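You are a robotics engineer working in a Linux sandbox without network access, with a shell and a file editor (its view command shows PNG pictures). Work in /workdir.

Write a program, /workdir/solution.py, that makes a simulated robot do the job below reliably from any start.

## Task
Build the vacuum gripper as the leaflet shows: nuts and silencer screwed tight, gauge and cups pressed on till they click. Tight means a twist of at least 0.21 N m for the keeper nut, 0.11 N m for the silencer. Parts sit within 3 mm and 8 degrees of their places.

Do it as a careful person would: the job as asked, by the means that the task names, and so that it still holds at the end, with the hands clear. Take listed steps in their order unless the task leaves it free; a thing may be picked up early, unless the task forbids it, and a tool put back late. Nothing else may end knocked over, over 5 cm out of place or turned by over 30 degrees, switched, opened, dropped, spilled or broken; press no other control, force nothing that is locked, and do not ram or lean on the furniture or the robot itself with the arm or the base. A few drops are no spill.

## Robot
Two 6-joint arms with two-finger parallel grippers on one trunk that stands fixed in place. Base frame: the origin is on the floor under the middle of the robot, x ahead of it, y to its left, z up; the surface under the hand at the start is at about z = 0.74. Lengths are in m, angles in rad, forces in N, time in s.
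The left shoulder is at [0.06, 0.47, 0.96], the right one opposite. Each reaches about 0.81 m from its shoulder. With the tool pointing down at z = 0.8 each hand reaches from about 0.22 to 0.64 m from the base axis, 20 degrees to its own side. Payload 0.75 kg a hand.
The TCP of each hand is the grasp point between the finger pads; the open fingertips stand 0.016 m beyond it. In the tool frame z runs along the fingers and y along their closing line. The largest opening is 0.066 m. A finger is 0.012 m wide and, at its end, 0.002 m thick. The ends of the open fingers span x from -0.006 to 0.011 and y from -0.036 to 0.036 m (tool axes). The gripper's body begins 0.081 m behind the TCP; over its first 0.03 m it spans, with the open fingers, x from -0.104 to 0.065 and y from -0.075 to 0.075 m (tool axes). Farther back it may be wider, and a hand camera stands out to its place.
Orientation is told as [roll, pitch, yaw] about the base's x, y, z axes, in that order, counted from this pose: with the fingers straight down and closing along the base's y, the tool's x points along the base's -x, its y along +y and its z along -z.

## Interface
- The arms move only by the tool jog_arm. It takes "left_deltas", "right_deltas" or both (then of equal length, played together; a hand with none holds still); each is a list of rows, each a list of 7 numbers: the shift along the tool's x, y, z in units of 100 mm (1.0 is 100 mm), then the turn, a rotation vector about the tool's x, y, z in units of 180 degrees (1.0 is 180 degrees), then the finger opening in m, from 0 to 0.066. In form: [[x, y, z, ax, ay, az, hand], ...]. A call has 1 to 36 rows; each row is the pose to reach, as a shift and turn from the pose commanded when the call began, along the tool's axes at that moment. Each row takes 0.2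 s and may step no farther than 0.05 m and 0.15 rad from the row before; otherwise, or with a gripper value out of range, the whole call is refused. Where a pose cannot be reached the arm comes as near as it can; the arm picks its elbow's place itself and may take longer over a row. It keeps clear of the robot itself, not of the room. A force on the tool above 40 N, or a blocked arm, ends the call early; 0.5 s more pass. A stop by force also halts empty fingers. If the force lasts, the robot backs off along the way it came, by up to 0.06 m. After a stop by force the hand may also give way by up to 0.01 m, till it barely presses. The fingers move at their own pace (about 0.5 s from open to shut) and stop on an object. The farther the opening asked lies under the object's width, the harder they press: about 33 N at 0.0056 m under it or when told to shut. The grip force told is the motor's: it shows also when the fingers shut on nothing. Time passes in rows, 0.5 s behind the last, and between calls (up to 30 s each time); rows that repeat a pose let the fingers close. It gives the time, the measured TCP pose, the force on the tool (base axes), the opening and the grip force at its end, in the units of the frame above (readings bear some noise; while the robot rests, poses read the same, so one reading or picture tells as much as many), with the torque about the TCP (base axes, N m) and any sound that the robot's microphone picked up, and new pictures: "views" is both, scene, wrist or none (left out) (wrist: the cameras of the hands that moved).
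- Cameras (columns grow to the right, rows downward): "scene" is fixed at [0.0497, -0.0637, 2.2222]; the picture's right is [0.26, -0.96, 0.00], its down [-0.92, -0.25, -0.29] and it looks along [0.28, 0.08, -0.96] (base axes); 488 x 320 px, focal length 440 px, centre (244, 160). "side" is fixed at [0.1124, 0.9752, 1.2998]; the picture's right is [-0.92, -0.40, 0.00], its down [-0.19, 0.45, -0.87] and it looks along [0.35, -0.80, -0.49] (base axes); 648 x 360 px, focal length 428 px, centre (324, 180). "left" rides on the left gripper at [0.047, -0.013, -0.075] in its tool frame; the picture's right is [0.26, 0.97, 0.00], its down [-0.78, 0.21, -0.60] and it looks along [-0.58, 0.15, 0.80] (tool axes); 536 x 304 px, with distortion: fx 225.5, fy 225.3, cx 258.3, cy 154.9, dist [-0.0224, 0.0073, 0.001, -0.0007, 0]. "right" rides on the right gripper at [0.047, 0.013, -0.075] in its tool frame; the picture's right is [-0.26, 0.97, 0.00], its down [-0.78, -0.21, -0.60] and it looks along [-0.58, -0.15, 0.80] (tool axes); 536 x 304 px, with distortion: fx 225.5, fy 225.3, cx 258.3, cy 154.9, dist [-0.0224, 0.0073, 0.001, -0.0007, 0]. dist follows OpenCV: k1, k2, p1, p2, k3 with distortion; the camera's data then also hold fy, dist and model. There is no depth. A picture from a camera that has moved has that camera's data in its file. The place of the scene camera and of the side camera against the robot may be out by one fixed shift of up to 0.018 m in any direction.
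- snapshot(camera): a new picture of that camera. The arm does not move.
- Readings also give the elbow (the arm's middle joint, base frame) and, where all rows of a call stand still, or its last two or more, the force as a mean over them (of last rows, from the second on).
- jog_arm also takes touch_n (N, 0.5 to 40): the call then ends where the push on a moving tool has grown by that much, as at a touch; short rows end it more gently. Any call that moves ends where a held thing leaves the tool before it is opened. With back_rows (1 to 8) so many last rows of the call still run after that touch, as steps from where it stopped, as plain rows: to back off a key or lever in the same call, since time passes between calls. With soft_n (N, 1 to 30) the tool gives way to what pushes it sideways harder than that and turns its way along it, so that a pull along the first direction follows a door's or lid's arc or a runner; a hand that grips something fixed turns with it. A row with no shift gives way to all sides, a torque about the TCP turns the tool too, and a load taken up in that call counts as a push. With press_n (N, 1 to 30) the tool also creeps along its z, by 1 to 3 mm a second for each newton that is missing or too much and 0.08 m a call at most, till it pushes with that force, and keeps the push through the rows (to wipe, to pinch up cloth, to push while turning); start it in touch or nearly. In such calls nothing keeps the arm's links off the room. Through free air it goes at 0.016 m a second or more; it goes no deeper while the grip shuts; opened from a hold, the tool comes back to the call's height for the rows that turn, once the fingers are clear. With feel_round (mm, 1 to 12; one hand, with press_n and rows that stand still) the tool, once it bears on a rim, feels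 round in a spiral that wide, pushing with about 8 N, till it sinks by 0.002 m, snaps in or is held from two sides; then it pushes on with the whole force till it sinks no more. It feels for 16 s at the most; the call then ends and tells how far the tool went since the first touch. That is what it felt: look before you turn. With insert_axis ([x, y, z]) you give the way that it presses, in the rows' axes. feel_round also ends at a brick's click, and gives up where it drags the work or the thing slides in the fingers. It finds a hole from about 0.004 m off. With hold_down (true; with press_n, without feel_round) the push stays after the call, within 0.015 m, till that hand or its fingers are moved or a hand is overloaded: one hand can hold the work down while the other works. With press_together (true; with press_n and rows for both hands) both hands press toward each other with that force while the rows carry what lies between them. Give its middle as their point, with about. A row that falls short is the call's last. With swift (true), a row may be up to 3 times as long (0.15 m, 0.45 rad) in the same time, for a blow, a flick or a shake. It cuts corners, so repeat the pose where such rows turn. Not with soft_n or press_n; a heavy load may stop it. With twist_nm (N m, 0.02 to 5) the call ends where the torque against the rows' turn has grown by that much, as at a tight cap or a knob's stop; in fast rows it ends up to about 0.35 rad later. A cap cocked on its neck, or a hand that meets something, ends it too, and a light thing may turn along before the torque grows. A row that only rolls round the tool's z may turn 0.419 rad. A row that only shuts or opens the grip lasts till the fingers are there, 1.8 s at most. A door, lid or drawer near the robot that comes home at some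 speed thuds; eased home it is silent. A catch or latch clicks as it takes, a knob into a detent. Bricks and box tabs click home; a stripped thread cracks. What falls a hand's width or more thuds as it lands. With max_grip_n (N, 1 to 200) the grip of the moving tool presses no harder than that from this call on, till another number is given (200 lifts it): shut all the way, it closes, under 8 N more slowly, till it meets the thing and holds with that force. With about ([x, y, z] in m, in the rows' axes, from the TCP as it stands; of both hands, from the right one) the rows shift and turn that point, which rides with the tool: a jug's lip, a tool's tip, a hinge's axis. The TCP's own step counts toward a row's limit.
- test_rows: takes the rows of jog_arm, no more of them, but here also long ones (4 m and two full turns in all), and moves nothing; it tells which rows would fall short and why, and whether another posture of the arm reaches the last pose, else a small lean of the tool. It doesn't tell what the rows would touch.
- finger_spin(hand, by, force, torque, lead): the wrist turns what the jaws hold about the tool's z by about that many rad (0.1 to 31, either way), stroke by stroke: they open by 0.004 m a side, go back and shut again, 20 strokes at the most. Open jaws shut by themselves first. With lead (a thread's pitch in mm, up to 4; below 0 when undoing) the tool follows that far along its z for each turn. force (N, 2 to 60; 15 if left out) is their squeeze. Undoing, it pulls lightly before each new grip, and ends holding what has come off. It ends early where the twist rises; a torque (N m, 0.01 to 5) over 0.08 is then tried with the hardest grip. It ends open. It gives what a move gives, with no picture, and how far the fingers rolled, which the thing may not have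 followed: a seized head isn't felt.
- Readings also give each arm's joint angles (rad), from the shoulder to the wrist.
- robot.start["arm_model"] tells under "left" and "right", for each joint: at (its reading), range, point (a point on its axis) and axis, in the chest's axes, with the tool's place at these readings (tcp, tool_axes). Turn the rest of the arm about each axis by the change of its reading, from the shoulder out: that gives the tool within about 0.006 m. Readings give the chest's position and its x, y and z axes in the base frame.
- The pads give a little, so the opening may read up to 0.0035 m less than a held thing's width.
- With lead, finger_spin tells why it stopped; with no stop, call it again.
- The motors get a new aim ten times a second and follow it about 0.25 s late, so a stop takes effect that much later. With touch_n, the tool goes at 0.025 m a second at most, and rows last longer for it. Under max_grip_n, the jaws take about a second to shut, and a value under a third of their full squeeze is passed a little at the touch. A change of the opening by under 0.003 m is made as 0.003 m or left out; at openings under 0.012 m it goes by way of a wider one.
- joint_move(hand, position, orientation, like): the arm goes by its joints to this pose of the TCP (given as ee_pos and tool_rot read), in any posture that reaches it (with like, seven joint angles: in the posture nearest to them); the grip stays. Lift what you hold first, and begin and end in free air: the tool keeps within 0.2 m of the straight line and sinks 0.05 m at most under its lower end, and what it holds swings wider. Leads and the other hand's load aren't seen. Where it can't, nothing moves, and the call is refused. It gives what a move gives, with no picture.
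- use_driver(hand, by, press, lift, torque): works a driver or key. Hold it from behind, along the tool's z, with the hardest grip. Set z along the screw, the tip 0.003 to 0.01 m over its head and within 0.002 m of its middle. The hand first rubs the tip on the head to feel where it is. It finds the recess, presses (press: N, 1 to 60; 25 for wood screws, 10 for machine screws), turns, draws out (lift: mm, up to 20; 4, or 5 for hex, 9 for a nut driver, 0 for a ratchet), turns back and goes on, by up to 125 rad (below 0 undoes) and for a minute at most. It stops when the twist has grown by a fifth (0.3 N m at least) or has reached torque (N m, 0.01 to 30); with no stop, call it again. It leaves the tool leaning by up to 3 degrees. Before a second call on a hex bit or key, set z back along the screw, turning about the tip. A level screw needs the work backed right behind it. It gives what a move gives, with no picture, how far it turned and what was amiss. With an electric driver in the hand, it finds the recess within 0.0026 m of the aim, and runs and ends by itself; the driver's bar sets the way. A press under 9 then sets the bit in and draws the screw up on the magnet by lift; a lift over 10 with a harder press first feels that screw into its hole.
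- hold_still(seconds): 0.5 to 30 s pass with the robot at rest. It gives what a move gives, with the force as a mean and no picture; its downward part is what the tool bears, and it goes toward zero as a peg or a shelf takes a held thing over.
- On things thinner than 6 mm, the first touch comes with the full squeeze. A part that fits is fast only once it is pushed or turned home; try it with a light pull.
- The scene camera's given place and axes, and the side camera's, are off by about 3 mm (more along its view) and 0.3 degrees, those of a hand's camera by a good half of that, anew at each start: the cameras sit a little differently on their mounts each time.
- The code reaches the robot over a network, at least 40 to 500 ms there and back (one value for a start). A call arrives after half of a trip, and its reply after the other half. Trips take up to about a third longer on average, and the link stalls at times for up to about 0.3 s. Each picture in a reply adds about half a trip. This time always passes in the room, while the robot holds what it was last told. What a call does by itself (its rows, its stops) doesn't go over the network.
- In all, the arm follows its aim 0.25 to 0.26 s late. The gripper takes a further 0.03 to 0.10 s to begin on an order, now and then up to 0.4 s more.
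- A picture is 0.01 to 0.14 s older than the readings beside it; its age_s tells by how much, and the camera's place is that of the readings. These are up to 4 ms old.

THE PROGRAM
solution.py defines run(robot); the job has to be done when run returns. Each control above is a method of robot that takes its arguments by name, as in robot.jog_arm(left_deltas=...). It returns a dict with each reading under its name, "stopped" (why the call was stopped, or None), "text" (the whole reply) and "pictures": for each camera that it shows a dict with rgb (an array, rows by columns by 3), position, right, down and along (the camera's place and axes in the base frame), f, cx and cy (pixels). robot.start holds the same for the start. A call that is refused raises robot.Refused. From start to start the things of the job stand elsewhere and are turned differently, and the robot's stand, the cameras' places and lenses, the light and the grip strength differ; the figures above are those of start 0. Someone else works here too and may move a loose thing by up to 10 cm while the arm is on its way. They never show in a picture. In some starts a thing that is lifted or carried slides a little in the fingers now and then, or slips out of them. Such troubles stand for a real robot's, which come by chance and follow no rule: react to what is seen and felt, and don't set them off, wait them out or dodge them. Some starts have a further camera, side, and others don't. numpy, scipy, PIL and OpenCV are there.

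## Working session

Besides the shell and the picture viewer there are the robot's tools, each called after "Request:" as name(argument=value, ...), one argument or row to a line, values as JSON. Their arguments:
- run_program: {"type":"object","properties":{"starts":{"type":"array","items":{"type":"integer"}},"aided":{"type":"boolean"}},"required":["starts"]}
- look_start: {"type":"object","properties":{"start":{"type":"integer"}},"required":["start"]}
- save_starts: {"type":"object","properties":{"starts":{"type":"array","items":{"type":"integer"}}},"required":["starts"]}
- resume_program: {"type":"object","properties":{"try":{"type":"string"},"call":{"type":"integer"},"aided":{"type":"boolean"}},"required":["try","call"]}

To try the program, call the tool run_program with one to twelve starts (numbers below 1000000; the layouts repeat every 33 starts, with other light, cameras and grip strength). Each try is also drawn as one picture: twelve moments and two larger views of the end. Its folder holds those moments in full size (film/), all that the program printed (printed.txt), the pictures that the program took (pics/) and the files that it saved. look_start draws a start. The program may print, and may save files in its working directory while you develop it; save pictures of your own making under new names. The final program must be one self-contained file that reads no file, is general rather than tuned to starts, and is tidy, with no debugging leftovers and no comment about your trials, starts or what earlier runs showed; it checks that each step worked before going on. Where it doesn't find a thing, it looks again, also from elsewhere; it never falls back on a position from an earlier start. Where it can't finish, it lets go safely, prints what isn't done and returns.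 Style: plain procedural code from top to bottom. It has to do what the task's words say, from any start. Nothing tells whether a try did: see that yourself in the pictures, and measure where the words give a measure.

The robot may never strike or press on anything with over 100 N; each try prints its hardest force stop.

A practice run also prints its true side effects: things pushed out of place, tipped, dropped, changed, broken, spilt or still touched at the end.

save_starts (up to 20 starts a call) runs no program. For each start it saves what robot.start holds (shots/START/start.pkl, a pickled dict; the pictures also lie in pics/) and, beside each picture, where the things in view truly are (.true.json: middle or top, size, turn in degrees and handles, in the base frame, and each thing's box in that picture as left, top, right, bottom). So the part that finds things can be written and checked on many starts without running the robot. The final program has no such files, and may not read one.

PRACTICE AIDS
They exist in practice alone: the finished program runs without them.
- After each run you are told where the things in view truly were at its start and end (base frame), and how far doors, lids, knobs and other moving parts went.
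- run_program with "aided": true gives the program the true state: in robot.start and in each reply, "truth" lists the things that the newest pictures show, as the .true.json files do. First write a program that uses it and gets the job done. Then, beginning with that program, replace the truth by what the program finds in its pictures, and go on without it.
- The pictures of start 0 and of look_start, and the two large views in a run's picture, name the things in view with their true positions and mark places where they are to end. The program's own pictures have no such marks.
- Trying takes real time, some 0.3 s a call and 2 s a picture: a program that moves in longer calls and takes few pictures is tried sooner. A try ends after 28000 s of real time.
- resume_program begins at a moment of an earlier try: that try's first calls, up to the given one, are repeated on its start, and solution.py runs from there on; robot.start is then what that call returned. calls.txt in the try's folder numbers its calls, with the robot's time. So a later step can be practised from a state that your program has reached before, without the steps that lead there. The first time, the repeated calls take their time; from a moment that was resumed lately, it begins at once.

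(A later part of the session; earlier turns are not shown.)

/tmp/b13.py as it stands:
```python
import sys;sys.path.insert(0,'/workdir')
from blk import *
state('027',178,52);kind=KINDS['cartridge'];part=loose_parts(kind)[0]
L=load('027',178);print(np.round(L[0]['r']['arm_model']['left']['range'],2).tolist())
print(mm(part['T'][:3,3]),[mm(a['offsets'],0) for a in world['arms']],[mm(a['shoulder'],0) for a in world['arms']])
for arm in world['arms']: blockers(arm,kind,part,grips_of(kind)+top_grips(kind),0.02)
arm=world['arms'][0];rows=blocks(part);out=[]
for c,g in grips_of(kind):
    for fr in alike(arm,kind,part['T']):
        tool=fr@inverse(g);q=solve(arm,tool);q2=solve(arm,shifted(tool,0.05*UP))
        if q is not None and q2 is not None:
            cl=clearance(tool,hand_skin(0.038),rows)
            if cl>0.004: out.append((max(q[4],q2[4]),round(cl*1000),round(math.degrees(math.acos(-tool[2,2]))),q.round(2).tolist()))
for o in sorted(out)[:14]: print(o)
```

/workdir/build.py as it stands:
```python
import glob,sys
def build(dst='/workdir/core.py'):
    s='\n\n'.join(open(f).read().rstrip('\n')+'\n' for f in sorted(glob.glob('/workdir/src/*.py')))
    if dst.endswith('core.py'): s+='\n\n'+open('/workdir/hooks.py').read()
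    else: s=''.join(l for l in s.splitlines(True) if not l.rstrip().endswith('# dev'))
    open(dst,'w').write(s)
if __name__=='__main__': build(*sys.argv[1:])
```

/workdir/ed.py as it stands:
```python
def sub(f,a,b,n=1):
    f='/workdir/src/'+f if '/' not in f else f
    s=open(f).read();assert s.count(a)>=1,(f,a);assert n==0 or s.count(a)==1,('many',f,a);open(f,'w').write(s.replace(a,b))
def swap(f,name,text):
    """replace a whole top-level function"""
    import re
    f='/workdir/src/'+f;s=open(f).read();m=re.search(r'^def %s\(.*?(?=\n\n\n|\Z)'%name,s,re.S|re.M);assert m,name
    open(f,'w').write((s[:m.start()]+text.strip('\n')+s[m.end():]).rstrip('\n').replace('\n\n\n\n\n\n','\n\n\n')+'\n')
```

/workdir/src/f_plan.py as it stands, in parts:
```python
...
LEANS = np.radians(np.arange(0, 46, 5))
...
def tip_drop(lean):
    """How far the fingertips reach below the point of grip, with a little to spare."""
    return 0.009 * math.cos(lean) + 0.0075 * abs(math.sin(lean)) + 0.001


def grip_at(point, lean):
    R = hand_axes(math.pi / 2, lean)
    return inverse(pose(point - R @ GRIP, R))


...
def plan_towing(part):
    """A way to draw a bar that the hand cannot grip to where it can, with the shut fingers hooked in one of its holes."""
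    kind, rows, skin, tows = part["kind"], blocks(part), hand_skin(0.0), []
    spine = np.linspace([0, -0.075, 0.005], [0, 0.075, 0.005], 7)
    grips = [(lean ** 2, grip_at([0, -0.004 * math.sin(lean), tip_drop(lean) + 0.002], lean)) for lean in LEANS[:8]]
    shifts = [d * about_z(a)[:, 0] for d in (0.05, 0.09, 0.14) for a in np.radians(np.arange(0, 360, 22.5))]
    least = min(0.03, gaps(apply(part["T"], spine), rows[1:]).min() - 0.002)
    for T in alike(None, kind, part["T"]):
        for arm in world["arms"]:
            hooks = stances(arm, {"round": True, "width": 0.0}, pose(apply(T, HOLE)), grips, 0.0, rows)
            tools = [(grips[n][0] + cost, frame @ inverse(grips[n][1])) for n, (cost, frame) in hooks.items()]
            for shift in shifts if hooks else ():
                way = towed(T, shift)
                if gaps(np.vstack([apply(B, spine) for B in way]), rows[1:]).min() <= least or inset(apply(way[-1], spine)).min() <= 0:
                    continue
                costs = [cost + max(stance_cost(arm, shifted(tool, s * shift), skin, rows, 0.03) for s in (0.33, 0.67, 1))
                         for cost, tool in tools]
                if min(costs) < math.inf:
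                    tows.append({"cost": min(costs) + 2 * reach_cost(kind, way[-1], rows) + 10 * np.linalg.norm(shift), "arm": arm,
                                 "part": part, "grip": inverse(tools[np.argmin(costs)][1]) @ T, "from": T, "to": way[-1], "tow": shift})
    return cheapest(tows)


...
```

```bash
cd /workdir && python - <<'E'
from ed import *
swap('f_plan.py','top_grips','''def fetch_grips(kind):
    """Grips that will do only to fetch a part from a tight place: by its very top, or with the hand leaning back."""
    tops = [(cost + lean ** 2, grip_at([0, 0, min(kind["height"], 0.04) + over], lean)) for cost, over in ((1.0, 0.001), (3.0, 0.004))
            for lean in np.radians([*range(0, 35, 5), *np.arange(35, 56, 2.5)])]
    backs = [(1.0 + lean ** 2, grip_at([0, 0, max(kind["hold"], tip_drop(lean))], -lean)) for lean in LEANS[2:8]]
    return tops + backs if kind["round"] else []
''')
sub('f_plan.py','top_grips','fetch_grips',0)
E
sed -i 's/top_grips/fetch_grips/' blk.py /tmp/b13.py; grep -l top_grips *.py; python build.py; python /tmp/b13.py 2>&1 | grep left | tail -7 | cut -c1-170; sed -n 29,60p pl.py | cut -c1-240
```

```text
core.py
final_a.py
solution.py
   left 31 cl -7.7 st 0.5 25 [-30 -75 -81] [0 0 885]
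   left 42 cl -0.8 st 0.0 10 [65 28 -81] [0 0 885]
   left 43 cl 7.8 st 0.0 15 [65 28 -81] [0 0 885]
   left 44 cl 16.8 st 0.0 20 [65 28 -81] [0 0 885]
   left 45 cl 26.0 st 0.0 25 [65 28 -81] [0 0 885]
   left 46 cl 25.8 st 0.0 30 [-104 -16 -90] [392 401 790]
   left 47 cl 25.2 st 0.1 35 [-104 26 -107] [359 500 789]
            else: out.append('LOOP:'+name)
            if c is None or not c['final']:
                L=[p for p in loose_parts(kind)];L[0].update(T=seat,built=True)
    return 'hops %d'%make,*out
if __name__=='__main__':
 for run in sys.argv[1].split(','):
  for s in list(map(int,sys.argv[2:])) or starts(run):
    t=time.time();survey_of(run,s);print(s,*plan_all(len(sys.argv)==3),'%.0fs'%(time.time()-t),flush=True)
```

```bash
cd /workdir && (timeout 560 python pl.py 026,027 > /tmp/pl0.txt 2>&1 & timeout 560 python pl.py 025,028 > /tmp/pl1.txt 2>&1; wait); cat /tmp/pl0.txt /tmp/pl1.txt | wc -l;  cat /tmp/pl0.txt /tmp/pl1.txt | sed -E 's/ (nut|sil)[0-9.]+\/[0-9]+//g' | awk '{printf "L%d %s\n",$1%33,$0}' | grep -E "NOPLAN|LOOP|:c|Error|TOW" | cut -c1-220; cat /tmp/pl0.txt /tmp/pl1.txt | awk '{print $1%33}' | sort -n | uniq | tr '\n' ' '
```

```text
21
L1 166 hops 4 nut:c7 50s
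L4 169 hops 3 early:stem early:cup 40s
L12 177 hops 1 NOPLAN:bar(-40, 0) puts[26, 26] at[215 -238] gets[0, 0] free[5, 8] near[(42, 145), (112, 32)] 80s
L0 132 hops 6 early:cup 79s
L10 142 hops 5 early:cup TOW[-90 0]/25->[646 -301] yaw137 47s
L12 144 hops 2 bar:c8 TOW[19 46]/25->[240 -194] yaw-14 104s
L18 150 hops 4 filter:c6 47s
L20 152 hops 2 early:filter early:cup 40s
L24 156 hops 3 early:cup 40s
0 1 2 3 4 5 6 7 8 9 10 11 12 17 18 19 20 24 26 
```

```bash
cd /workdir && grep -hE "PLAN bar|TOWED|TROUBLE" runs/026_start177/notes.txt runs/028_start210/notes.txt | cut -c1-150; python - <<'E'
from ed import *
sub('f_plan.py','''    grips = [(lean ** 2, grip_at([0, -0.004 * math.sin(lean), tip_drop(lean) + 0.002], lean)) for lean in LEANS[:8]]''',
'''    grips = [(lean ** 2, grip_at([0, -0.004 * math.sin(lean), tip_drop(lean) + 0.002], lean)) for lean in (*LEANS[:8], *-LEANS[2:6])]''')
E
python build.py; (timeout 560 python pl.py 026 177 > /tmp/pl0.txt 2>&1 & timeout 560 python pl.py 025 144 142 > /tmp/pl1.txt 2>&1; wait); grep -E "bar|hops" /tmp/pl0.txt /tmp/pl1.txt | cut -c1-220
```

```text
 653/1118 #450 TROUBLE no stem is found that can be taken
 719/1232 #487 PLAN bar [40 0] right True 1.45 lean 15 from [368 -306 740] to [425 0 792]
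 801/1439 #544 TROUBLE no bar is found that can be taken
 811/1449 #547 TROUBLE no bar is found that can be taken
 811/1453 #548 PLAN bar [-40 0] right tow 14.15 lean 30 from [220 -239 743] to [233 -191 743]
 833/1475 #556 TOWED [255.5 -122.4 766.3] F [-6.0, -8.0, 5.0] M [0.07, -0.12, -0.03] op 0.0 
 839/1486 #560 PLAN bar [-40 0] left True 5.83 lean 40 from [233 -200 743] to [347 1 792]
 874/1521 #578 TROUBLE the fingers did not close on the bar
 886/1542 #583 PLAN bar [-40 0] left True 5.72 lean 40 from [232 -198 740] to [347 1 792]
  83/130 #27 TROUBLE the cartridge is not as it was seen
 678/1224 #483 PLAN bar [40 0] right True 1.47 lean 20 from [371 -305 740] to [426 3 792]
 717/1323 #509 PLAN bar [-40 0] right tow 21.21 lean 25 from [222 -237 740] to [235 -190 740]
 731/1343 #518 TOWED [252.2 -122.5 766.2] F [-4.0, -6.0, 4.0] M [0.09, -0.16, -0.03] op 0.0 
 736/1353 #522 PLAN bar [-40 0] right tow 8.55 lean 0 from [229 -198 743] to [244 -151 743]
 751/1374 #529 TOWED [267 -82 764.6] F [-4.0, -8.0, 2.0] M [0.17, -0.16, 0.06] op 0.0 
 756/1384 #533 PLAN bar [-40 0] left True 2.57 lean 30 from [242 -158 744] to [346 2 793]
1240/3271 #729 TROUBLE the fingers did not close on the gauge
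/tmp/pl0.txt:bar (40, 0) right True 1.4 15 [364 -306] [422 1] 0.2s
/tmp/pl0.txt:bar (-40, 0) right tow 3.8 25 [215 -238] [274 -215] 2.8s
/tmp/pl0.txt:bar (-40, 0) right True 1.1 5 [274 -215] [342 1] 3.1s
/tmp/pl0.txt:177 hops 2 TOW[129 54]/25->[274 -215] yaw-123 nut2.4/10 nut3.8/10 sil0.7/30 82s
/tmp/pl1.txt:144 hops 2 TOW[90 0]/20->[267 -253] yaw-146 nut2.4/15 nut3.8/10 sil0.5/30 98s
/tmp/pl1.txt:142 hops 5 early:cup TOW[-90 0]/25->[646 -301] yaw137 nut3.1/25 nut3.8/5 sil1.7/15 45s
```

```bash
cd /workdir && ls && python build.py && timeout 400 python fake.py 020 99 | tail -20
```

```text
__pycache__
blk.py
build.py
bundle.py
cal1.py
cal2.py
cal3.py
cal4.py
cal5.py
cal6.py
cal7.py
col1.py
col2.py
colours.pkl
core.py
dev.py
dev1.py
ds.py
ed.py
ev.py
exp.py
fake.py
final_a.py
geo.py
hooks.py
kin.py
lg.py
mont.py
obs.py
peek.py
pics
pl.py
plates.pkl
plot.py
q.py
rc.py
rep.py
runs
sh.py
shots
smoke.sh
sol_dev.py
solution.py
src
start0
sv.py
tr.sh
up.py
v
vis.py
xlib.py
The nut is down and as tight as the fingers can turn it.
The vacuum gripper is built.
built 19 sim 1472 real 80 calls 912
```

```bash
cd /workdir && python build.py /tmp/cand.py && diff final_a.py /tmp/cand.py; wc -l /tmp/cand.py
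```

```text
982,985c982,987
< def top_grips(kind):
<     """Grips by the very top of a part, which will do to fetch it from where the hand cannot come lower."""
<     return [(cost + lean ** 2, grip_at([0, 0, min(kind["height"], 0.04) + over], lean)) for cost, over in ((1.0, 0.001), (3.0, 0.004))
<             for lean in np.radians([*range(0, 35, 5), *np.arange(35, 56, 2.5)]) if kind["round"]]
---
> def fetch_grips(kind):
>     """Grips that will do only to fetch a part from a tight place: by its very top, or with the hand leaning back."""
>     tops = [(cost + lean ** 2, grip_at([0, 0, min(kind["height"], 0.04) + over], lean)) for cost, over in ((1.0, 0.001), (3.0, 0.004))
>             for lean in np.radians([*range(0, 35, 5), *np.arange(35, 56, 2.5)])]
>     backs = [(1.0 + lean ** 2, grip_at([0, 0, max(kind["hold"], tip_drop(lean))], -lean)) for lean in LEANS[2:8]]
>     return tops + backs if kind["round"] else []
1107c1109
<     grips, plans = grips_of(kind) + top_grips(kind), []
---
>     grips, plans = grips_of(kind) + fetch_grips(kind), []
1127c1129
<     grips = grips_of(kind) + top_grips(kind)
---
>     grips = grips_of(kind) + fetch_grips(kind)
1134c1136
<     grips, plans = grips_of(kind) + top_grips(kind), []
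---
>     grips, plans = grips_of(kind) + fetch_grips(kind), []
1147c1149
<     grips, plans = grips_of(kind) + top_grips(kind), []
---
>     grips, plans = grips_of(kind) + fetch_grips(kind), []
1171c1173
<     grips = [(lean ** 2, grip_at([0, -0.004 * math.sin(lean), tip_drop(lean) + 0.002], lean)) for lean in LEANS[:8]]
---
>     grips = [(lean ** 2, grip_at([0, -0.004 * math.sin(lean), tip_drop(lean) + 0.002], lean)) for lean in (*LEANS[:8], *-LEANS[2:6])]
2070 /tmp/cand.py
```

```bash
cd /workdir && python build.py solution.py && cp solution.py final_b.py && python -c "import ast;ast.parse(open('solution.py').read())" && wc -l solution.py && cat solution.py | sed -n 1,420p
```

```text
2070 solution.py
"""Builds the vacuum gripper on its manifold plate: cartridge, filters, stems, keeper bars, nuts, gauge, silencer, cups.

The scene camera finds the plate and the parts by their colours. The hands' cameras fit each thing's outline, and every sighting
of the plate refines how far the arms' readings are off. Each part is taken, lined up over its seat by sight, pushed or screwed
home and looked at again. After a trouble the hands are freed, the table is surveyed anew and the step is planned afresh.

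Poses are 4 x 4 matrices in the base frame unless said otherwise; lengths are in m, the shapes' figures in mm.
"""
import math

import cv2
import numpy as np
from scipy.spatial.transform import Rotation

UP = np.array([0.0, 0.0, 1.0])
DOWN = np.diag([-1.0, 1.0, -1.0])
JOINTS = [0, 1, 3, 4, 5, 6]
TABLE = 0.74
OPEN = 0.066
STIFFNESS = np.array([100, 265, 235, 72, 72, 30])

world = {}


class Trouble(Exception):
    """A step went otherwise than planned."""


# ---------------------------------------------------------------- geometry

def unit(v):
    return v / (np.linalg.norm(v, axis=-1, keepdims=True) + 1e-12)


def turn(vector):
    return cv2.Rodrigues(np.asarray(vector, float))[0]


def turn_vector(R):
    return Rotation.from_matrix(R).as_rotvec()


def about_y(a):
    c, s = math.cos(a), math.sin(a)
    return np.array([[c, 0, s], [0, 1, 0], [-s, 0, c]])


def about_z(a):
    c, s = math.cos(a), math.sin(a)
    return np.array([[c, -s, 0], [s, c, 0], [0, 0, 1]])


def pose(p, R=np.eye(3)):
    T = np.eye(4)
    T[:3, :3], T[:3, 3] = R, p
    return T


def inverse(T):
    return pose(-T[:3, :3].T @ T[:3, 3], T[:3, :3].T)


def apply(T, points):
    return np.asarray(points) @ T[:3, :3].T + T[:3, 3]


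def shifted(T, d):
    return pose(T[:3, 3] + d, T[:3, :3])


def nudged(T, d, centre):
    """T shifted by d[:3] and turned by d[3:] about centre."""
    R = turn(d[3:])
    return pose(R @ (T[:3, 3] - centre) + centre + d[:3], R @ T[:3, :3])


def apart(A, B):
    return np.linalg.norm(A[:3, 3] - B[:3, 3]), np.linalg.norm(turn_vector(A[:3, :3].T @ B[:3, :3]))


def yaw_of(T):
    return math.atan2(T[1, 0], T[0, 0])


def upright(T):
    return T[2, 2] > 0.95


def hand_axes(heading, lean):
    """Fingers closing level and leaning by lean from straight down toward heading."""
    return about_z(heading) @ about_y(-lean) @ DOWN


# -------------------------------------------------------------- kinematics

def make_arm(name, start):
    model = start["arm_model"][name]
    points = np.array(model["point"]) + np.round(start["chest position"], 3)
    at = np.array(model["at"])[JOINTS]
    sign = float(np.sign(model["axis"][0][2]))
    upper = (about_z(sign * at[0]) @ about_y(at[1])).T @ (points[3] - points[1])
    arm = {
        "name": name, "sign": sign, "side": float(np.sign(points[1][1])), "shoulder": points[1], "upper": upper * [1, 0, 1],
        "fore": np.linalg.norm(points[5] - points[3]),
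        "tool": np.linalg.norm(np.array(model["tcp"]) - model["point"][5]),
        "q": at, "way": np.zeros(6), "grip": OPEN, "opening": OPEN, "held": None, "hold": 0.0,
        "offsets": np.zeros(6), "slot": slice(4, 16) if name == "left" else slice(16, 28),
    }
    arm["command"] = at - lag(at, arm["way"])
    picture = start["pictures"][name]
    arm["mount"] = arm["given mount"] = inverse(read_pose(arm, start)) @ camera_pose(picture)
    return arm


def read_pose(arm, reply):
    R = Rotation.from_euler("xyz", reply[arm["name"] + "_tool_rot"]).as_matrix() @ DOWN
    return pose(reply[arm["name"] + "_ee_pos"], R)


def camera_pose(picture):
    axes = np.array([picture["right"], picture["down"], picture["along"]], float).T
    return pose(picture["position"], Rotation.from_matrix(axes).as_matrix())


def chain(arm, q):
    """The tool's pose and each joint's axis and a point on it."""
    s = arm["sign"]
    R0 = about_z(s * q[0])
    elbow = arm["shoulder"] + R0 @ about_y(q[1]) @ arm["upper"]
    R2 = R0 @ about_y(q[1] + q[2])
    wrist = elbow + arm["fore"] * R2[:, 2]
    R4 = R2 @ about_z(s * q[3]) @ about_y(q[4])
    R = R4 @ about_z(s * q[5])
    axes = np.array([s * UP, R0[:, 1], R0[:, 1], s * R2[:, 2], R4[:, 1], s * R[:, 2]])
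    points = np.array([arm["shoulder"], arm["shoulder"], elbow, wrist, wrist, wrist])
    return pose(wrist + arm["tool"] * R[:, 2], R), axes, points


def forward(arm, q):
    return chain(arm, q)[0]


def jacobian(arm, q, point=None):
    T, axes, points = chain(arm, q)
    return np.vstack([np.cross(axes, (T[:3, 3] if point is None else point) - points).T, axes.T])


def solve(arm, T):
    """The joint angles (elbow up, wrist bent down) that give the tool's pose T, or None."""
    s = arm["sign"]
    x, y, z = T[:3, 3] - arm["tool"] * T[:3, 2] - arm["shoulder"]
    a, b = math.hypot(arm["upper"][0], arm["upper"][2]), arm["fore"]
    crank = math.atan2(arm["upper"][0], arm["upper"][2])
    c = (x * x + y * y + z * z - a * a - b * b) / (2 * a * b)
    if abs(c) > 1:
        return None
    bend = math.acos(c)
    waist = math.atan2(y, x)
    shoulder = math.atan2(math.hypot(x, y), z) - math.atan2(b * math.sin(bend), a + b * c) - crank
    W = (about_z(waist) @ about_y(shoulder + bend + crank)).T @ T[:3, :3]
    return np.array([s * waist, shoulder, bend + crank, s * math.atan2(W[1, 2], W[0, 2]),
                     math.acos(min(1.0, max(-1.0, W[2, 2]))), s * math.atan2(W[2, 1], -W[2, 0])])


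def hand_pose(arm):
    """Where the tool truly is: the joints' readings with their offsets."""
    return forward(arm, arm["q"] + arm["offsets"])


def friction(q):
    return np.array([0.0026, 0.005 + 0.58 * sag(q)[1], 0.0075, 0.0025, 0.0045, 0.0035])


def sag(q):
    tip = math.sin(q[1] + q[2]) * math.cos(q[4]) + math.cos(q[1] + q[2]) * math.sin(q[4]) * math.cos(q[3])
    return np.array([0, 0.02 * math.sin(q[1]) + 0.008 * math.cos(q[1]) + 0.01 * math.sin(q[1] + q[2]) + 0.002 * tip,
                     0.008 * math.sin(q[1] + q[2]), -0.007 * math.sin(q[1] + q[2]) * math.sin(q[4]) * math.sin(q[3]),
                     0.007 * (math.cos(q[1] + q[2]) * math.sin(q[4]) + math.sin(q[1] + q[2]) * math.cos(q[4]) * math.cos(q[3])), 0])


def lag(q, way):
    """How far each joint rests from its command after last moving the way given."""
    return sag(q) - 0.9 * way * friction(q)


# ------------------------------------------------- shapes of the parts, in mm

def turned_shape(profile, marks=(), contrast=0):
    """A round body from its (height, radius) profile. Its outline shows as edges, and so do the circles marks,
    given as (height, radius, contrast); contrast is 1 where it is brighter outside, -1 where darker, 0 for either."""
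    corners = np.array(profile, float).reshape(-1, 2) / 1000
    marks = {(z / 1000, r / 1000): sign for z, r, sign in marks}
    shape = {"square": False, "slices": np.zeros((0, 3)), "lines": [], "rings": [], "walls": []}
    if len(corners):
        z, r = corners.T
        heights = np.unique(np.concatenate([z, np.arange(z[0], z[-1], 0.001)]))
        radii = np.maximum(np.interp(heights - 1e-7, z, r), np.interp(heights + 1e-7, z, r))
        shape["slices"] = np.column_stack([heights, radii, radii])
        sides = np.diff(np.vstack([(z[0], 0), corners, (z[-1], 0)]), axis=0)
        normals = unit(sides * [1, -1])
        for corner, below, above in zip(map(tuple, corners), normals, normals[1:]):
            if corner in marks or below[0] * above[1] > below[1] * above[0]:
                shape["rings"].append((*corner, marks.get(corner, contrast), below, above, corner in marks))
                marks.pop(corner, None)
        shape["walls"] = [(*a, *b, contrast) for a, b in zip(corners, corners[1:]) if b[0] - a[0] > 0.0035]
    shape["rings"] += [(*corner, sign, (0, 1), (0, 1), True) for corner, sign in marks.items()]
    return shape


def box_shape(half_x, half_y, low, high, contrast=None):
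    """A box whose top outline shows as edges, unless contrast is None."""
    x, y, z = half_x / 1000, half_y / 1000, high / 1000
    heights = np.linspace(low, high, 6) / 1000
    lines = [((s * x, -y, z), (s * x, y, z), (s, 0, 0), contrast) for s in (-1, 1)]
    lines += [((-x, s * y, z), (x, s * y, z), (0, s, 0), contrast) for s in (-1, 1)]
    return {"square": True, "slices": np.array([(h, x, y) for h in heights]), "rings": [], "walls": [],
            "lines": [] if contrast is None else lines}


def at_mm(x, y, z=0.0):
    return pose(np.array([x, y, z]) / 1000)


BLADE = np.array([(8, 0, 18), (-3, 0, 18), (8, 3, 18), (-3, 3, 18), (23, 2, -40), (24, 20, -40),
                  (-18, 0, -40), (-25, 0, -75), (24, 2, -66), (24, 30, -60), (-25, 30, -75)]) / 1000
KNUCKLE = np.array([(x, y, z) for y in (4, 42) for x, z in ((25, -47), (31, -52), (34, -60), (31, -70), (0, -75), (10, -50))]) / 1000

PLATE_TOP = 0.787
PORT = turned_shape([], [(0, 7.9, 1)])
STUD = turned_shape([(0, 4), (20, 4), (21, 3)], [(0, 4, -1), (21, 3, 0)], -1)
RING = turned_shape([(0, 12.5), (5.5, 12.5)], [(5.5, 12.5, -1), (5.5, 9.6, 1)])
NIPPLE = turned_shape([(9.5, 4.9), (12.5, 4.9)], [(12.5, 4.9, -1)], -1)
PORTS = [(x, y) for x in (40, -40) for y in (70, -70)]
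STUDS = [(40, 0), (-40, 0)]
PLATE = ([(box_shape(61.8, 144.9, -30, 0, 0), np.eye(4)), (RING, at_mm(0, -118)), (NIPPLE, at_mm(0, 118))]
         + [(STUD, at_mm(x, y)) for x, y in STUDS] + [(PORT, at_mm(x, y)) for x, y in PORTS])
HOLE = np.array([0.0, 0.07, 0.0])
BAR = ([(box_shape(18, 90, 0, 10, 0), np.eye(4)), (turned_shape([], [(10, 4.65, 0)]), np.eye(4))]
       + [(turned_shape([], [(10, 12.3, 0)]), at_mm(0, y)) for y in (70, -70)])

# Each material's colours against the table's, as logarithms (red over green, blue over green, brightness), and their spreads.
MATERIALS = {
    "table": [(0, 0, -0.15, 0.03, 0.03, 0.35)],
    "grey": [(0.15, -0.11, -0.15, 0.05, 0.05, 0.35)],
    "white": [(0.23, -0.22, 0.45, 0.05, 0.05, 0.22)],
    "black": [(0.2, -0.15, -1.05, 0.08, 0.08, 0.22), (0.02, 0, -1.3, 0.08, 0.06, 0.2), (0.11, -0.075, -0.7, 0.05, 0.04, 0.17)],
    "blue": [(-0.38, 0.3, -0.8, 0.12, 0.09, 0.3)],
    "bronze": [(0.5, -0.62, -0.28, 0.08, 0.14, 0.2), (0.36, -0.45, -0.65, 0.09, 0.14, 0.25)],
    "orange": [(0.82, -0.82, -0.15, 0.1, 0.14, 0.3), (0.64, -0.5, 0.08, 0.08, 0.08, 0.15)],
    "green": [(-0.45, -0.58, -0.2, 0.17, 0.17, 0.4)],
    "red": [(0.75, -0.14, -0.75, 0.22, 0.1, 0.4)],
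}
SHADE = {name: number for number, name in enumerate([*MATERIALS, "any"])}


def box_corners(half_x, half_y, low, high):
    return np.array([(x, y, z) for x in (-half_x, half_x) for y in (-half_y, half_y) for z in (low, high)]) / 1000


def flat_kind(name, model, corners, points, material):
    """A thing known by the colour of its level top at these points."""
    paint = np.array([(*np.array(point) / 1000, 0, 0, 1, SHADE[material]) for point in points])
    return {"name": name, "model": model, "corners": corners, "paint": paint, "round": False, "even": False,
            "rests": [pose(np.zeros(3), about_z(a)) for a in np.radians(np.arange(0, 180, 7.5))]}


def round_kind(name, profile, marks, bands):
    """A turned part. bands give its colours as (height, radius, height, radius, material); it rests on any wide face of its hull."""
    ring = [about_z(a) for a in np.radians(np.arange(0, 360, 30))]
    paint = []
    for z0, r0, z1, r1, material in bands:
        n = max(1, round(math.hypot(z1 - z0, r1 - r0) / 6))
        for z, r in np.linspace((z0, r0), (z1, r1), 2 * n + 1)[1::2]:
            paint += [(*R @ (r, 0, z) / 1000, *R @ (z1 - z0, 0, r0 - r1) * r / n, SHADE[material]) for R in ring]
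    corners = np.array([R @ (r, 0, z) / 1000 for z, r in profile for R in ring])
    height = profile[-1][0]
    even = profile == [(round(height - z, 1), r) for z, r in profile[::-1]]
    hull = cv2.convexHull(np.float32([(side * r, z) for z, r in profile for side in (1, -1)]))[:, 0]
    rests = [np.eye(4)]
    for dr, dz in np.roll(hull, -1, 0) - hull:
        if math.hypot(dr, dz) > 12 and (dz > 0 or (dz == 0 and dr < 0 and not even)):
            tilt = about_y(math.atan2(dz, dr))
            rest = pose(-tilt[:, 2] * [height / 2000, 0, 0] - UP * (corners @ tilt[2]).min(), tilt)
            rests += [pose(np.zeros(3), about_z(a)) @ rest for a in np.radians(np.arange(0, (180 if even else 360) if dz else 1, 20))]
    return {"name": name, "model": [(turned_shape(profile, marks), np.eye(4))], "corners": corners, "paint": np.array(paint),
            "round": True, "even": even, "rests": rests}


def part_kind(kind, count, steps, hold, width, seat, entry, joint):
    """steps: (half length, radius, top) of the upright blocks that enclose it; hold: the height at which it is gripped;
    seat: the height of its foot over the plate when it is home; entry: how far above that it first meets its mate."""
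    return dict(kind, count=count, steps=np.array(steps) / 1000, height=steps[-1][2] / 1000, hold=hold / 1000, width=width / 1000,
                seat=seat, entry=entry / 1000, joint=joint)


MANIFOLD = flat_kind("manifold", PLATE, np.vstack([box_corners(79, 165, 0, 10), box_corners(62, 145, 47, 47)]),
                     [(x, y, 20) for x in (-70, -25, 25, 70) for y in (-155, -100, -35, 35, 100, 155)], "any")
RAIL = flat_kind("rail", [], box_corners(20, 100, 0, 22), [(x, y, 22) for x in (-13, 13) for y in range(-95, 96, 19)], "grey")
KINDS = {kind["name"]: kind for kind in (
    part_kind(flat_kind("bar", BAR, box_corners(18, 90, 0, 10),
                        [(x, y, 10) for x in (-14, 14) for y in (-86, -50, -30, -10, 10, 30, 50, 86)], "orange"),
              2, [(75, 21, 10)], 10, 36, 4, 36, "loose"),
    part_kind(round_kind("cup", [(0, 10.4), (10, 10.4), (18.4, 23), (22.6, 23), (26, 17), (35, 24), (36, 24)], [(36, 24, 0)],
                         [(18.4, 23, 22.6, 23, "red"), (26, 17, 35, 24, "red"), (36, 24, 36, 6, "red")]),
              4, [(0, 24, 36)], 28, 47, 40, 10, "snap"),
    part_kind(round_kind("cartridge", [(0, 7.9), (1.2, 9), (30.8, 9), (32, 7.9)], [(32, 7.9, 0)],
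                         [(0, 0, 0, 8, "green"), (1, 9, 31, 9, "green"), (32, 8, 32, 0, "green")]),
              1, [(0, 9, 32)], 31, 18, -14, 19.5, "tight"),
    part_kind(round_kind("nut", [(0, 8.5), (7.4, 8.5), (7.4, 14.5), (21, 14.5)], [(21, 14.5, 0), (21, 4.2, 1)],
                         [(7.4, 9, 7.4, 14.5, "black"), (7.4, 14.5, 21, 14.5, "black"), (21, 14.5, 21, 0, "black")]),
              2, [(0, 15, 21)], 17, 29, 13.5, 7.5, "thread"),
    part_kind(round_kind("gauge", [(0, 11), (12.7, 11), (12.7, 19), (25.6, 19), (27.5, 17.2)], [(27.5, 17.2, -1)],
                         [(12.7, 12, 12.7, 19, "blue"), (12.7, 19, 25.6, 19, "blue"), (27.5, 16, 27.5, 3, "white")]),
              1, [(0, 19, 27.5)], 21, 37.5, 3, 10, "snap"),
    part_kind(round_kind("silencer", [(0, 16.8), (19.5, 16.8), (19.5, 16.5), (35.4, 16.5), (37.5, 14.4)], [],
                         [(0, 12, 0, 16.8, "grey"), (0, 16.8, 35.4, 16.5, "grey"), (37.5, 15, 37.5, 0, "white")]),
              1, [(0, 17, 37.5)], 28, 33, 0.5, 21, "thread"),
    part_kind(round_kind("filter", [(0, 6), (1, 7), (29, 7), (30, 6)], [(30, 6, 0)],
                         [(0, 0, 0, 6, "bronze"), (1, 7, 29, 7, "bronze"), (30, 6, 30, 0, "bronze")]),
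              4, [(0, 7, 30)], 29, 14, -14, 14, "tight"),
    part_kind(round_kind("stem", [(0, 15), (3, 15), (3, 11), (38.5, 11), (40, 9.5), (40, 5), (49, 5), (50, 3.8)],
                         [(3, 15, 0), (38.5, 11, 0), (50, 3.8, 0)],
                         [(0, 8, 0, 15, "grey"), (3, 15, 3, 11, "grey"), (3, 11, 38.5, 11, "grey"), (40, 11, 40, 0, "grey")]),
              4, [(0, 15, 3), (0, 11, 40), (0, 6, 50)], 30, 22, 0, 17, "loose"))}
STEPS = [("cartridge", [(0, -118)]), ("filter", PORTS), ("stem", PORTS), ("bar", STUDS), ("nut", STUDS),
         ("gauge", [(0, 118)]), ("silencer", [(0, -118)]), ("cup", PORTS)]


# ------------------------------------------------- fitting outlines to pictures

def make_view(name, picture):
    """A camera's picture freed of distortion, with its pinhole matrix."""
    K = np.array([[picture["f"], 0, picture["cx"]], [0, picture.get("fy", picture["f"]), picture["cy"]], [0, 0, 1]])
    rgb = np.ascontiguousarray(picture["rgb"])
    if picture.get("dist") is not None:
        u, v = cv2.initUndistortRectifyMap(K, np.array(picture["dist"], float), None, K, rgb.shape[1::-1], cv2.CV_32F)
        rgb = cv2.remap(rgb, u, v, cv2.INTER_CUBIC, borderMode=cv2.BORDER_REPLICATE)
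    free = np.zeros(rgb.shape[:2], np.uint8)
    free[4:-4, 4:-4] = 1
    return {"name": name, "rgb": rgb.astype(np.float32), "K": K, "free": free, "T": camera_pose(picture)}


def pixels(view, points):
    """Where points given in the camera's frame lie in its picture."""
    K = view["K"]
    return points[..., :2] / np.maximum(points[..., 2:], 0.004) * [K[0, 0], K[1, 1]] + K[:2, 2]


def sample(image, uv):
    uv = np.asarray(uv, np.float32)
    flat = uv.reshape(-1, uv.shape[-2], 2)
    values = cv2.remap(image, flat, None, cv2.INTER_LINEAR, borderMode=cv2.BORDER_REPLICATE)
    return values.reshape(uv.shape[:-1] + image.shape[2:])


def in_sight(view, points):
    h, w = view["free"].shape
    u, v = np.moveaxis(np.rint(pixels(view, points)), -1, 0)
    return (view["free"][v.clip(0, h - 1).astype(int), u.clip(0, w - 1).astype(int)] > 0) & (points[..., 2] > 0.03)


def mask_hull(view, points, margin):
    hull = cv2.convexHull(np.rint(pixels(view, points)).astype(np.int32))
    cv2.fillConvexPoly(view["free"], hull, 0)
    cv2.polylines(view["free"], [hull], True, 0, 2 * margin)


def behind(points, bodies):
    """Which of the points the bodies, (shape, pose) in the camera's frame, hide."""
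    hidden = np.zeros(len(points), bool)
    for shape, T in bodies:
        if len(shape["slices"]) == 0:
            continue
        eye = inverse(T)[:3, 3]
        local = apply(inverse(T), points)
        z, half_x, half_y = shape["slices"].T
        rise = (eye[2] - local[:, 2])[:, None]
        s = (z - local[:, 2:]) / np.where(abs(rise) < 1e-6, 1e-6, rise)
        x = abs(local[:, :1] + s * (eye[0] - local[:, :1]))
        y = abs(local[:, 1:2] + s * (eye[1] - local[:, 1:2]))
        inside = (x < half_x - 0.0004) & (y < half_y - 0.0004) if shape["square"] else np.hypot(x, y) < half_x - 0.0004
        hidden |= (inside & (s > 0) & (s < 1) & (abs(z - local[:, 2:]) > 0.0004)).any(1)
    return hidden


def shape_edges(shape, eye, step):
    """Rows of (point, direction, way out, contrast) along a shape's edges as seen from eye, in its own frame."""
    parts = [np.zeros((0, 10))]
    lines = list(shape["lines"])
    for z, r, contrast, below, above, marked in shape["rings"]:
        a = np.linspace(0, 2 * math.pi, max(12, int(2 * math.pi * r / step)), endpoint=False)
        c, s, o = np.cos(a), np.sin(a), np.zeros(len(a))
        seen = [n[0] * (eye[0] * c + eye[1] * s - r) + n[1] * (eye[2] - z) > 0 for n in (below, above)]
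        shown = seen[0] | seen[1] if marked else seen[0] != seen[1]
        parts.append(np.column_stack([r * c, r * s, z + o, -s, c, o, c, s, o, contrast + o])[shown])
    for z0, r0, z1, r1, contrast in shape["walls"]:
        reach = (r0 + (r1 - r0) / (z1 - z0) * (eye[2] - z0)) / (math.hypot(eye[0], eye[1]) + 1e-9)
        for side in (-1, 1) if abs(reach) < 0.9 else ():
            out = about_z(math.atan2(eye[1], eye[0]) + side * math.acos(reach))[:, 0]
            lines.append((r0 * out + z0 * UP, r1 * out + z1 * UP, out, contrast))
    for a, b, out, contrast in lines:
        a, b = np.asarray(a, float), np.asarray(b, float)
        n = min(40, max(1, int(np.linalg.norm(b - a) / step)))
        points = a + np.outer((np.arange(n) + 0.5) / n, b - a)
        parts.append(np.column_stack([points, np.tile([*unit(b - a), *out, contrast], (n, 1))]))
    return np.vstack(parts)


def visible_edges(view, model, T, others=()):
    """The model's edge points in sight, with the edges' normals in the picture and their contrasts."""
    bodies = [(shape, T @ local) for shape, local in model]
    rows = []
    for shape, B in bodies:
        edges = shape_edges(shape, inverse(B)[:3, 3], 2.5 * max(B[2, 3], 0.07) / view["K"][0, 0])
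        R = B[:3, :3]
        rows.append(np.column_stack([apply(B, edges[:, :3]), edges[:, 3:6] @ R.T, edges[:, 6:9] @ R.T, edges[:, 9]]))
    rows = np.vstack(rows)
    rows = rows[in_sight(view, rows[:, :3])]
    rows = rows[~behind(rows[:, :3], bodies + list(others))]
    points = rows[:, :3]
```

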